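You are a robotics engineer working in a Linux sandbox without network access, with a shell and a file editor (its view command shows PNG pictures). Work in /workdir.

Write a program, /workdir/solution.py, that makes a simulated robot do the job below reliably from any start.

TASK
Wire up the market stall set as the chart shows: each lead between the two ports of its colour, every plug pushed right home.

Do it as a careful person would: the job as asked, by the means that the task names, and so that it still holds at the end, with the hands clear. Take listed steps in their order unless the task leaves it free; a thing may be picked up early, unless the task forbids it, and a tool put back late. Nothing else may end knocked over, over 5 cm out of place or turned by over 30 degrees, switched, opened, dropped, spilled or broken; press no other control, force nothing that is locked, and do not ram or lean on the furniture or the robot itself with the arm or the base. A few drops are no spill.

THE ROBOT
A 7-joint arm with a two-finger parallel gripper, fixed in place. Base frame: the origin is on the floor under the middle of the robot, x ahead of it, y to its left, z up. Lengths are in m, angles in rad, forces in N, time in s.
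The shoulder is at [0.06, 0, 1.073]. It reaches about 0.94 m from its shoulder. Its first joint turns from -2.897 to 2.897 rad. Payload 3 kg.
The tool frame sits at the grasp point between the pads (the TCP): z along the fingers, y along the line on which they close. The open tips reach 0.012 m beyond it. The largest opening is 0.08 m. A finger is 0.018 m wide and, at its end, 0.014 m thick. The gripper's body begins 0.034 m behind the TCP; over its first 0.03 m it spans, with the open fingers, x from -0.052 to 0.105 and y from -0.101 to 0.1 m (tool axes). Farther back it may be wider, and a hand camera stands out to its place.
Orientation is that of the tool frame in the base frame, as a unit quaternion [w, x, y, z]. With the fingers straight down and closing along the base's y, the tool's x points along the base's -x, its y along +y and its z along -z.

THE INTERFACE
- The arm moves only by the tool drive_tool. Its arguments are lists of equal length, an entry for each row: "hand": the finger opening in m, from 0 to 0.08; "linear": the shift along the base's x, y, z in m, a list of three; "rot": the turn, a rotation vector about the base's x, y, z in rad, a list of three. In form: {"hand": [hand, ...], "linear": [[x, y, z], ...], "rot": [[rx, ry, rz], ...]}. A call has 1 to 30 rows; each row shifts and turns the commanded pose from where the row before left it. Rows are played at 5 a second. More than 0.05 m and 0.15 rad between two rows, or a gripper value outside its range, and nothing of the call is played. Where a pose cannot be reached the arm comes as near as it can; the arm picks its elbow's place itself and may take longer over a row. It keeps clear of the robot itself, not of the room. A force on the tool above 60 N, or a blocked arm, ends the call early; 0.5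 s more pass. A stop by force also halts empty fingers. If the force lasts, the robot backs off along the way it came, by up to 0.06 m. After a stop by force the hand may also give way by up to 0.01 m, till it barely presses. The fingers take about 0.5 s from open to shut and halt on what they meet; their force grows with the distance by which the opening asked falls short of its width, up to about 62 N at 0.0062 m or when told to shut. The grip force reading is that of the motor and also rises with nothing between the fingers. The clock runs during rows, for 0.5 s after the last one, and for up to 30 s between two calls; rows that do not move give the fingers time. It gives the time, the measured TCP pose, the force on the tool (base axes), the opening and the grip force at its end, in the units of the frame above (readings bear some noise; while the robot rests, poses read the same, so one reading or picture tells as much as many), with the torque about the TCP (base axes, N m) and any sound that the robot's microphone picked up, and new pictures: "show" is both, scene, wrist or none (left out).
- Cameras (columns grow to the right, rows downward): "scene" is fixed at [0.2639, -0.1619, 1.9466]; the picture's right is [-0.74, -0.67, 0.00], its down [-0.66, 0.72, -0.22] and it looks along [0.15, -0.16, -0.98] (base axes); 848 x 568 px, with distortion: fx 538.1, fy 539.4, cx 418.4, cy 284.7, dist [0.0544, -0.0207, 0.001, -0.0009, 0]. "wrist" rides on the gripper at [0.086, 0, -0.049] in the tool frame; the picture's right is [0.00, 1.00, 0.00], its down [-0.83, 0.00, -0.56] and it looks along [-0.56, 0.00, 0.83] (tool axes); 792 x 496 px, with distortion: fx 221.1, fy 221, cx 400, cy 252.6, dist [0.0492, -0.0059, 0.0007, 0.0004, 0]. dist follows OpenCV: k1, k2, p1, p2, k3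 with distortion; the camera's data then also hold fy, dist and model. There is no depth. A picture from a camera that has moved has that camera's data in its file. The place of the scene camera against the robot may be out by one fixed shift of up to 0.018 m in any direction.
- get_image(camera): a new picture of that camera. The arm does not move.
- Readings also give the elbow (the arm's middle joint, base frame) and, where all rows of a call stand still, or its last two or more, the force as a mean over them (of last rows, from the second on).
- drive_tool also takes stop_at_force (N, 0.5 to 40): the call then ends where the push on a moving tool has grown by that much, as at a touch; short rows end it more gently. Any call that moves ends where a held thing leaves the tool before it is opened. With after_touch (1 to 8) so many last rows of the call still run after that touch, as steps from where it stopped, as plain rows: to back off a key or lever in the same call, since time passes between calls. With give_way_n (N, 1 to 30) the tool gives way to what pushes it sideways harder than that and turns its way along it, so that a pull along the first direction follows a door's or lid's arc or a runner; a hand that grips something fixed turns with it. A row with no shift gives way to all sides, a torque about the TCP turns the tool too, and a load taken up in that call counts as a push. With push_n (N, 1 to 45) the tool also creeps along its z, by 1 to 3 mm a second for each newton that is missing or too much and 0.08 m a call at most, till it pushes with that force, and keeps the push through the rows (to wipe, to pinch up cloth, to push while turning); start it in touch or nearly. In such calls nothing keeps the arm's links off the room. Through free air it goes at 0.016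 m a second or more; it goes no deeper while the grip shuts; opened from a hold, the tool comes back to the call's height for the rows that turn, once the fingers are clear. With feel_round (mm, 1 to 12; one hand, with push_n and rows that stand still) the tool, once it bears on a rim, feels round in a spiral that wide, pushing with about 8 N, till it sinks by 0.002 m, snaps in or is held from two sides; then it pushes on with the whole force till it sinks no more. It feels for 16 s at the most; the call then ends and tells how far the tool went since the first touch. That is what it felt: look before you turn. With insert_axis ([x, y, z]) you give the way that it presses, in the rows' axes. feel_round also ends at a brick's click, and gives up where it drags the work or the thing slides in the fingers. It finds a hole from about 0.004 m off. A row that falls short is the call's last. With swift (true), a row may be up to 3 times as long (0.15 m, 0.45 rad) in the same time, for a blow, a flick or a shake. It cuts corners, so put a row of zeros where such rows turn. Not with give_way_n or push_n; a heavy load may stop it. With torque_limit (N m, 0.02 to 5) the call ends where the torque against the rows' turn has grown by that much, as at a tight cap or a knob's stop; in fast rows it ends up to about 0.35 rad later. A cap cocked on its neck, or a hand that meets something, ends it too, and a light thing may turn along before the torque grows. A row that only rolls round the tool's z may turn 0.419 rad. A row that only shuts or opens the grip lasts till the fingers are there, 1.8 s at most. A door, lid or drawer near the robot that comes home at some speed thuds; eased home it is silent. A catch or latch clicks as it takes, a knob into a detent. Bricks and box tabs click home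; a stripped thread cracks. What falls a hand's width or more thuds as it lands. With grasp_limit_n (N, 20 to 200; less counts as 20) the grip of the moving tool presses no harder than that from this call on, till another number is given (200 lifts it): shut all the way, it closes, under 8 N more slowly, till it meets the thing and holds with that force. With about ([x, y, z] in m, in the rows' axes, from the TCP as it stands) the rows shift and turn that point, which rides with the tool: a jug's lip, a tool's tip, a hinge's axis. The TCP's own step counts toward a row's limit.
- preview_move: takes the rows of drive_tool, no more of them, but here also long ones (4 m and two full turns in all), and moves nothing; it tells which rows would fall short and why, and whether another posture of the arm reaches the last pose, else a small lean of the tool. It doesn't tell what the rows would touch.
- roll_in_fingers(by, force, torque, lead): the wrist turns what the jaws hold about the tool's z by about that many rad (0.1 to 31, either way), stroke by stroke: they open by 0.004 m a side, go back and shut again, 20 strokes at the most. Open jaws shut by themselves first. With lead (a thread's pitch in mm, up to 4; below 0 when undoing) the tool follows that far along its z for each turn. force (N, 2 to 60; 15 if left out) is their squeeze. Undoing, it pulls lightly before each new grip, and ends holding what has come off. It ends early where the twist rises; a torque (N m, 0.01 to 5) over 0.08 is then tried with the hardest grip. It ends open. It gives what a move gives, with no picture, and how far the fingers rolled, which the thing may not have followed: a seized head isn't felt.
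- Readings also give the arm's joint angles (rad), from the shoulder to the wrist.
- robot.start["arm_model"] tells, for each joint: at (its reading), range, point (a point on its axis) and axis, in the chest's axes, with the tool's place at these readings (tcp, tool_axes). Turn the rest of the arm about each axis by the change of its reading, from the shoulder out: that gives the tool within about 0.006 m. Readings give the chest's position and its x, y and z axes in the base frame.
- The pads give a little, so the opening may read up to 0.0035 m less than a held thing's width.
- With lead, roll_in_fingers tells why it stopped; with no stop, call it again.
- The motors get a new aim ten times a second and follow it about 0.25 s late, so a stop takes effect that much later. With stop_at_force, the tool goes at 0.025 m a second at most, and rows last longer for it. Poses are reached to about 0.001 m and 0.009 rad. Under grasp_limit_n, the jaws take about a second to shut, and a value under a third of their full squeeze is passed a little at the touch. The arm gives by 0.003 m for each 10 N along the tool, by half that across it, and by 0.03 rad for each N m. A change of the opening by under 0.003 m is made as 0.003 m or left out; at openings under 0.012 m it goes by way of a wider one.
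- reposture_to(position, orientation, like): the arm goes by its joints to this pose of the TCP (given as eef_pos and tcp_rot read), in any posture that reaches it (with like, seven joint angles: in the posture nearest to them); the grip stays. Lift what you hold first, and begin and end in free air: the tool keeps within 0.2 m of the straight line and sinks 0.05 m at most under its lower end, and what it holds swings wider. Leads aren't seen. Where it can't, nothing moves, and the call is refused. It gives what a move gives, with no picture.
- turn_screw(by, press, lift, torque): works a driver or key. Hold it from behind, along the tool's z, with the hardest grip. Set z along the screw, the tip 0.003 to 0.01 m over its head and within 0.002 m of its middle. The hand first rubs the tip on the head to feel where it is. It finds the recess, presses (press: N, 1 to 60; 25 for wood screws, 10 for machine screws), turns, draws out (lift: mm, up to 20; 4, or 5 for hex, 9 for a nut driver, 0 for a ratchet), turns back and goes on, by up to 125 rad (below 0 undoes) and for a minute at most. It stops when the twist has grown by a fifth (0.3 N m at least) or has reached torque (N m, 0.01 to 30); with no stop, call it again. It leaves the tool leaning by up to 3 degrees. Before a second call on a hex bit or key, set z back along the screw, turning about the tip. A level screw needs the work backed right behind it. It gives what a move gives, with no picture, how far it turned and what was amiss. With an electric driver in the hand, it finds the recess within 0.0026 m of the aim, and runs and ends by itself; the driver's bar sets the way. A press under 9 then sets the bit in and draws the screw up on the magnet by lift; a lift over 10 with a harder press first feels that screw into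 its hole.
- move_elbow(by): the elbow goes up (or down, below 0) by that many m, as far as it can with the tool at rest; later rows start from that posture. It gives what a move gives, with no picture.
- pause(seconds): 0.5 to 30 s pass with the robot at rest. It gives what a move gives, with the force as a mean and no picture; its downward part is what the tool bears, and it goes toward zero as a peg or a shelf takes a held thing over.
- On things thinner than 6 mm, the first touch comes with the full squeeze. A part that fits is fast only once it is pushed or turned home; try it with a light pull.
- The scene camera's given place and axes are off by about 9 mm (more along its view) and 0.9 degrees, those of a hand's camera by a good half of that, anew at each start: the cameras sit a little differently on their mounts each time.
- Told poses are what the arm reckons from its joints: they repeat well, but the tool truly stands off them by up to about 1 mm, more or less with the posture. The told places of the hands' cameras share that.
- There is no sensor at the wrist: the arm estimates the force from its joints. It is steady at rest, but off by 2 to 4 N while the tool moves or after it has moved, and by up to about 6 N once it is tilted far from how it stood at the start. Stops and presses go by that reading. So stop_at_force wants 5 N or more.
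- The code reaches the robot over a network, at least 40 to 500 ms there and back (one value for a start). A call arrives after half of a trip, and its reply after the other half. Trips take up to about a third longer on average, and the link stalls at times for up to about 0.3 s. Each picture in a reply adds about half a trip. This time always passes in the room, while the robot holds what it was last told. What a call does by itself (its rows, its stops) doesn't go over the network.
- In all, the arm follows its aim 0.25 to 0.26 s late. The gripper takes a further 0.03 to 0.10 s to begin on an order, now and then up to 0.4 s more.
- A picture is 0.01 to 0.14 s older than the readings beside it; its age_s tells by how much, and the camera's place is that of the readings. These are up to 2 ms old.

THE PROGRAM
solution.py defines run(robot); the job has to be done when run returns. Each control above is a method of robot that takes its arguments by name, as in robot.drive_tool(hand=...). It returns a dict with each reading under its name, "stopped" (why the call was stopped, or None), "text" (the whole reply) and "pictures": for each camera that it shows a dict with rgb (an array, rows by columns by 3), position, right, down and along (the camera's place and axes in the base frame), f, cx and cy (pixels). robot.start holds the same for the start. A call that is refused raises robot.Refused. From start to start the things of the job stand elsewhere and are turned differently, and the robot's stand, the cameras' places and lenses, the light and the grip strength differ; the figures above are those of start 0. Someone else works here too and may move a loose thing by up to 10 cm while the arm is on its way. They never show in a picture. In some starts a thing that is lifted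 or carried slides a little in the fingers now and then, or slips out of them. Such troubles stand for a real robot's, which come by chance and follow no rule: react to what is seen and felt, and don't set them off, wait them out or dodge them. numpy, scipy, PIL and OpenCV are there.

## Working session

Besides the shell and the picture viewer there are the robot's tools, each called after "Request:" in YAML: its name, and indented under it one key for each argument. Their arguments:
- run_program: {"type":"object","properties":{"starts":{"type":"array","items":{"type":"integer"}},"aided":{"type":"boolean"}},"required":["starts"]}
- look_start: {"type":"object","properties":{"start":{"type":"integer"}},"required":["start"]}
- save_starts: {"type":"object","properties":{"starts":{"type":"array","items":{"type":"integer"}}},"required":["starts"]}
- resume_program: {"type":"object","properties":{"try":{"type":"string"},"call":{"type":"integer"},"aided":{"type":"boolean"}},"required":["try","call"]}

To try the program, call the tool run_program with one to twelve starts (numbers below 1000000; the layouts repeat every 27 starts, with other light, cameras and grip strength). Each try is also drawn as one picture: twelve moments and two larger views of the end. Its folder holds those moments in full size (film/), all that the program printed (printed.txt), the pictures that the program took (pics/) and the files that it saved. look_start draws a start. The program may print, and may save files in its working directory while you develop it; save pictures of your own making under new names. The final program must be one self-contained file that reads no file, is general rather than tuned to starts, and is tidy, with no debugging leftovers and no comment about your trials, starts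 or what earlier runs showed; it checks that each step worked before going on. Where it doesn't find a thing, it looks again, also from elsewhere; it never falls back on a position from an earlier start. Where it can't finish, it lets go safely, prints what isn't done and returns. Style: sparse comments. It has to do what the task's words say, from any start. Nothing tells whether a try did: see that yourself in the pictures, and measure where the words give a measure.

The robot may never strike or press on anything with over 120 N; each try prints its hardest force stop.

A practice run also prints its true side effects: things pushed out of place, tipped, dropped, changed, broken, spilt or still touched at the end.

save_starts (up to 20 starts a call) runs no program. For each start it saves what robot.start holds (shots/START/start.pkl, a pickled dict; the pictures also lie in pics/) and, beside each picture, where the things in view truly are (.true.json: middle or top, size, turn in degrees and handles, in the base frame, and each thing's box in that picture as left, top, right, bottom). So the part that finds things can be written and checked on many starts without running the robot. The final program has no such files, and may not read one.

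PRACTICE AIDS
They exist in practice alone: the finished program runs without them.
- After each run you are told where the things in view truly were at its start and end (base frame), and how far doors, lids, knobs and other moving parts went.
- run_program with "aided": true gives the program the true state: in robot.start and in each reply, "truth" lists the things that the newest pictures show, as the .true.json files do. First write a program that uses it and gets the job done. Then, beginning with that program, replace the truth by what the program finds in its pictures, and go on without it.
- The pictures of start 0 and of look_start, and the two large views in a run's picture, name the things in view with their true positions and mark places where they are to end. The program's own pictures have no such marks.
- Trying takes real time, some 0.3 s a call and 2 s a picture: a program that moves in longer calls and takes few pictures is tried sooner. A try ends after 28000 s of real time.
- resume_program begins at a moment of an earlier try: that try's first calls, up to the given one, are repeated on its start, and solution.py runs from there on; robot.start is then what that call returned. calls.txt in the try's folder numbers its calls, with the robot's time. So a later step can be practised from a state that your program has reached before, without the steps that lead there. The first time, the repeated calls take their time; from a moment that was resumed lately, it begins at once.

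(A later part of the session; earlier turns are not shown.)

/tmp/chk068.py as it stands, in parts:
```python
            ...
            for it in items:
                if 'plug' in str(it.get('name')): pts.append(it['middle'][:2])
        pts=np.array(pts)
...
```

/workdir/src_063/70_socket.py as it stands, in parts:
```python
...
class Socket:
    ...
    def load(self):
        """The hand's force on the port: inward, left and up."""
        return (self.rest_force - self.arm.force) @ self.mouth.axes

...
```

View /workdir/runs/068_start6023/film.png

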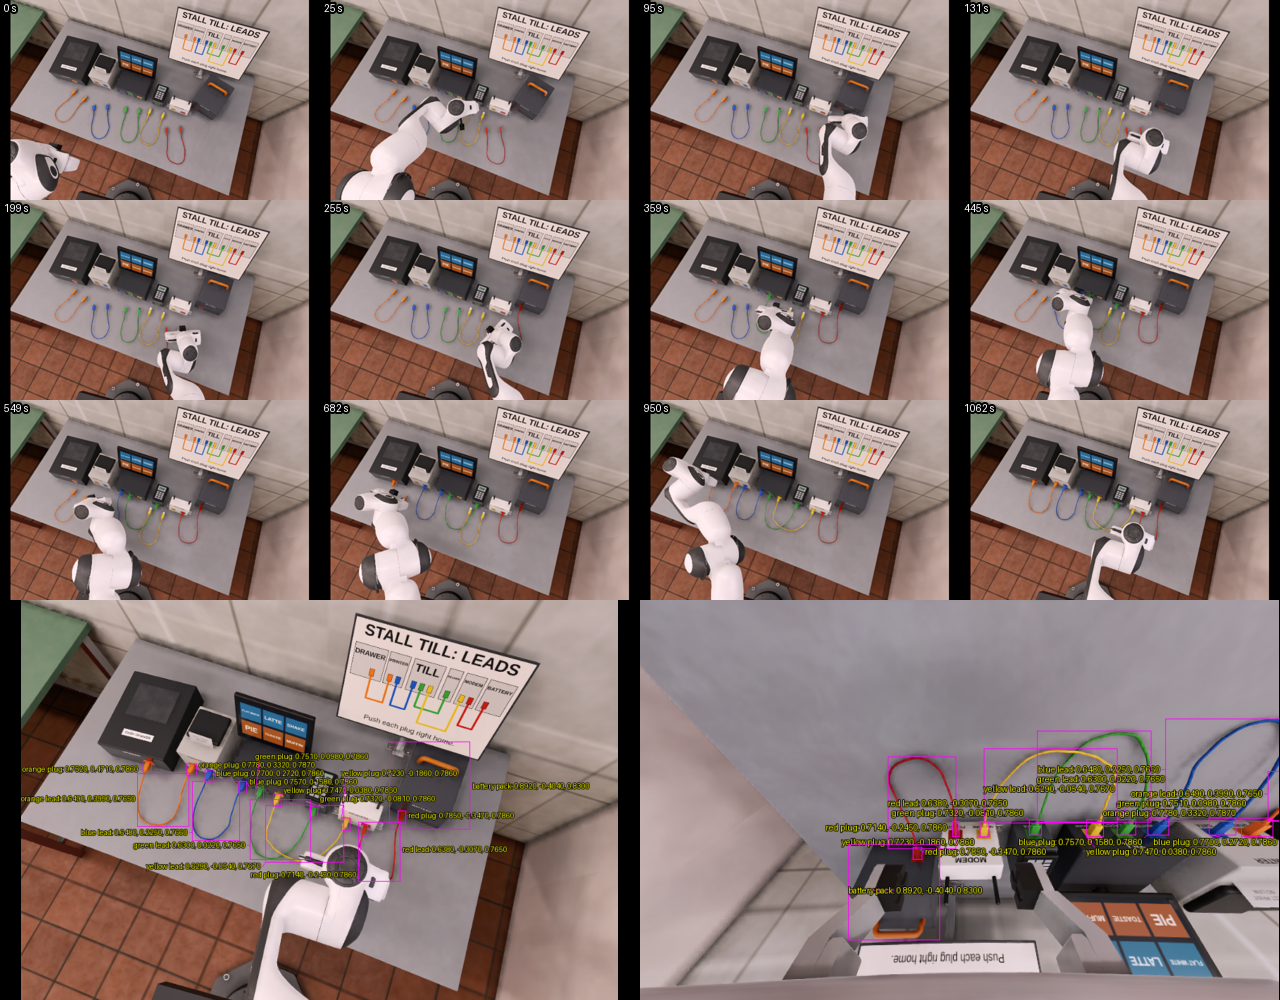

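```bash
cd /workdir && python - <<'E'
import pickle,glob
r=pickle.load(open(sorted(glob.glob('runs/067_start5021/log*.pkl'))[-1],'rb'))
t=[x['truth'] for x in r if x.get('truth')][-1]
print(type(t)); print(str(t)[:700])
E
```

```text
<class 'list'>
[{'name': 'orange lead', 'centre': [0.174, 0.649, 0.756], 'corners': [[0.104, 0.644, 0.743], [0.167, 0.582, 0.743], [0.286, 0.676, 0.778], [0.194, 0.756, 0.777]], 'top_z': 0.778}, {'name': 'orange plug', 'centre': [0.209, 0.773, 0.777], 'size': [0.015, 0.015, 0.051], 'yaw': -42.0, 'tilt': 91, 'foot_top_z': [0.77, 0.785]}, {'name': 'orange plug', 'centre': [0.303, 0.692, 0.778], 'size': [0.015, 0.015, 0.051], 'yaw': -46.0, 'tilt': 90, 'foot_top_z': [0.77, 0.785]}, {'name': 'blue lead', 'centre': [0.301, 0.524, 0.757], 'corners': [[0.235, 0.508, 0.743], [0.284, 0.457, 0.742], [0.407, 0.549, 0.777], [0.327, 0.632, 0.778]], 'top_z': 0.778}, {'name': 'blue plug', 'centre': [0.343, 0.647, 0.778], 
```

```bash
cd /workdir && sed -i "s/it\['middle'\]/it['centre']/" /tmp/chk068.py && python /tmp/chk068.py; for s in 6021 6022 6023 6024 6025 6027 6031 6032 6033 6037 6038 6041; do echo -n "$s "; ls runs/068_start$s/pics/*.png | wc -l; done; ls runs/068_start6023/pics | tail -8
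```

```text
6021 0 ['runs/063_start4050'] [1.  0.  0.  3.2 3.6 0.  2.2 0.  0.  7. ] plug-battery 121.0
6022 1 ['runs/062_start3025'] [0. 0. 0. 0. 0. 0. 1. 0. 0. 0.] plug-battery 120.8
6023 2 ['runs/063_start4052'] [ 0.   0.   0.   0.   0.   0.   1.   1.4  1.  18.2] plug-battery 121.2
6024 3 ['runs/062_start3027'] [0. 0. 0. 0. 0. 0. 1. 1. 0. 5.] plug-battery 
6025 4 ['runs/063_start4054'] [1.4 0.  1.  0.  0.  0.  1.  0.  1.  0. ] plug-battery 121.0
6027 6 ['runs/062_start3030'] [0. 0. 0. 1. 0. 0. 1. 0. 0. 0.] plug-battery 121.5
6031 10 ['runs/061_start3034'] [1.  0.  0.  0.  1.  0.  0.  0.  0.  8.1] plug-battery 121.1
6032 11 ['runs/063_start4061'] [0.  1.  0.  0.  1.  1.4 1.  0.  1.  0. ] plug-battery 
6033 12 ['runs/061_start3036'] [8.1 0.  1.4 0.  1.  0.  0.  0.  1.  0. ] plug-battery 121.1
6037 16 ['runs/062_start3040'] [0.  0.  0.  1.  1.  2.2 0.  0.  0.  2. ] plug-battery 121.8
6038 17 ['runs/062_start3041'] [1. 0. 0. 1. 1. 0. 1. 1. 0. 1.] plug-battery 121.3
6041 20 ['runs/063_start3044'] [0. 0. 0. 1. 1. 0. 1. 0. 0. 0.] plug-battery 121.5
6021 65
6022 60
6023 77
6024 56
6025 62
6027 61
6031 76
6032 60
6033 61
6037 61
6038 57
6041 58
478_wrist.json
478_wrist.png
480_wrist.json
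480_wrist.png
495_wrist.json
495_wrist.png
496_wrist.json
496_wrist.png
```

```bash
cd /workdir && python - <<'E'
import numpy as np, glob, pickle
p=np.array([[.858,-.04],[.775,-.139],[.728,-.177],[.644,-.254],[.599,-.294],[.46,-.41],[.554,-.334],[.382,-.481],[.336,-.519],[.308,-.632]])
a=np.radians(-139.3+90); R=np.array([[np.cos(a),np.sin(a)],[-np.sin(a),np.cos(a)]])
print(np.round((p-p[1])@R.T*1e3,1).T)
for d in sorted(glob.glob('runs/0[456]*_start*')):
    if int(d.split('start')[1].split('_')[0])%27 or not glob.glob(d+'/log*.pkl'): continue
    T=[r['truth'] for f in sorted(glob.glob(d+'/log*.pkl')) for r in pickle.load(open(f,'rb')) if r.get('truth')]
    till=[(it['centre'],it['yaw']) for t in T for it in t if 'till' in it['name']]
    pts=np.array([it['centre'][:2] for t in T[-6:] for it in t if 'plug' in it['name']])
    q=np.array([pts[np.linalg.norm(pts-x,axis=1).argmin()] for x in p])
    print(d,till[:1],till[-1:]); print(np.round((q-p[1])@R.T*1e3,1).T[0])
E
python - <<'E'
import glob,json,numpy as np,cv2
fs=sorted(glob.glob('/workdir/runs/068_start6021/pics/*_wrist.json'))[-10:]
tiles=[]
for tgt in ([.644,-.254,.784],[.599,-.294,.784],[.554,-.334,.783],[.728,-.177,.784]):
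    tgt=np.array(tgt)+0.012*np.array([np.cos(-.86),np.sin(-.86),0])
    best=min(fs,key=lambda f:np.linalg.norm(np.array(json.load(open(f))['position'])-tgt))
    j=json.load(open(best)); d=tgt-j['position']; z=d@j['along']
    u,v=j['cx']+j['f']*(d@j['right'])/z, j['cy']+j['f']*(d@j['down'])/z
    im=cv2.imread(best[:-4]+'png'); tiles.append(cv2.resize(cv2.getRectSubPix(im,(130,130),(u,v)),None,fx=3,fy=3,interpolation=cv2.INTER_CUBIC))
cv2.imwrite('/tmp/till6021.png',np.hstack(tiles))
E
```

```text
[[ -20.9    0.    -1.8    1.8    2.7    0.     3.7    3.     1.8   69.2]
 [ 127.5    0.   -60.4 -174.3 -234.5 -415.5 -294.7 -521.  -580.6 -675.5]]
runs/052_start2025 [([0.665, -0.372, 0.873], -139.0)] [([0.665, -0.372, 0.873], -139.0)]
[-20.3  -0.7  -1.8  -1.   -0.7   0.8   1.7   3.    1.8  67. ]
runs/055_start2025 [([0.665, -0.372, 0.873], -139.0)] [([0.665, -0.372, 0.873], -139.0)]
[-20.3   0.   -1.8  -1.    0.    0.    1.7   3.    1.8  67.8]
runs/062_start3024 [([0.665, -0.372, 0.873], -139.0)] [([0.665, -0.372, 0.873], -139.0)]
[-20.3   0.   -1.8  -0.3  -0.7   0.    1.7   3.    1.8  89.9]
runs/063_start4050 [([0.665, -0.372, 0.873], -139.0)] [([0.665, -0.372, 0.873], -139.0)]
[-20.3   0.   -1.8  -1.   -0.7   0.    1.7   3.    1.8  74.5]
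```

View /tmp/till6021.png

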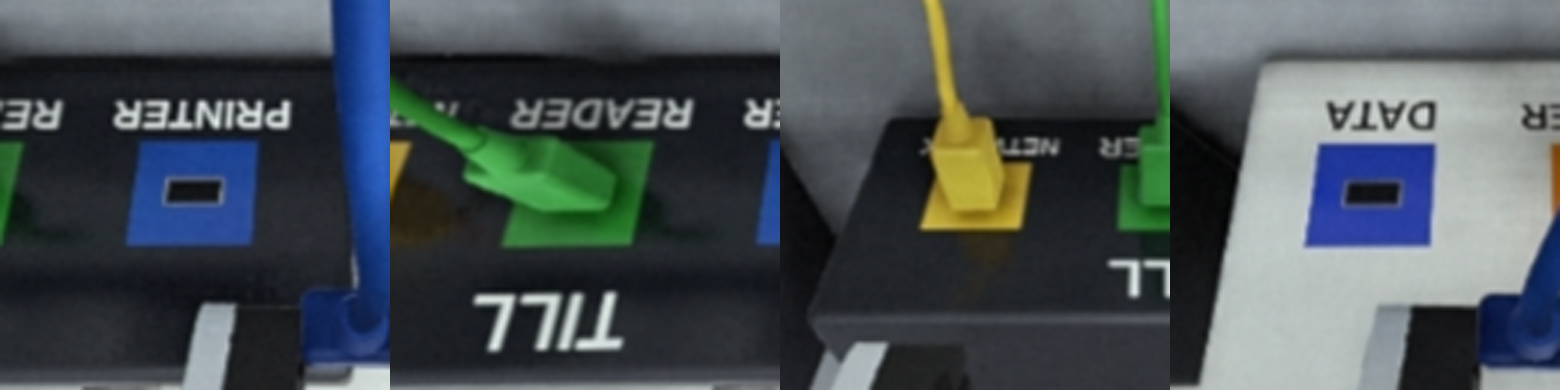

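```bash
cd /workdir && python - <<'E'
import glob,json,numpy as np,cv2
fs=sorted(glob.glob('/workdir/runs/068_start6021/pics/*_wrist.json'))[-6:]
tiles=[]
for tgt in ([.644,-.254,.784],[.728,-.177,.784]):
    tgt=np.array(tgt)+0.012*np.array([np.cos(-.86),np.sin(-.86),0])
    for best in sorted(fs,key=lambda f:np.linalg.norm(np.array(json.load(open(f))['position'])-tgt))[:2]:
        j=json.load(open(best)); d=tgt-j['position']; z=d@j['along']
        u,v=j['cx']+j['f']*(d@j['right'])/z, j['cy']+j['f']*(d@j['down'])/z
        im=cv2.imread(best[:-4]+'png'); tiles.append(cv2.resize(cv2.getRectSubPix(im,(95,95),(u,v)),None,fx=4,fy=4,interpolation=cv2.INTER_CUBIC))
cv2.imwrite('/tmp/till6021b.png',np.hstack(tiles))
E
cmp solution.py runs/068_start6021/solution.py && echo "solution.py is the tried clean build"; grep -n "open(\|pickle\|truth\|DBG" solution.py | head
```

```text
solution.py is the tried clean build
```

View /tmp/till6021b.png

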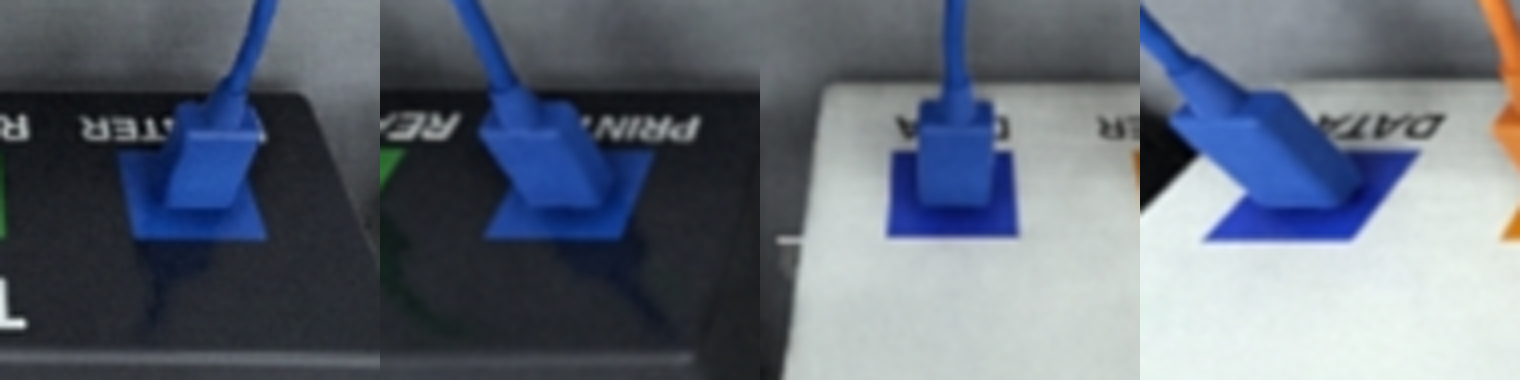

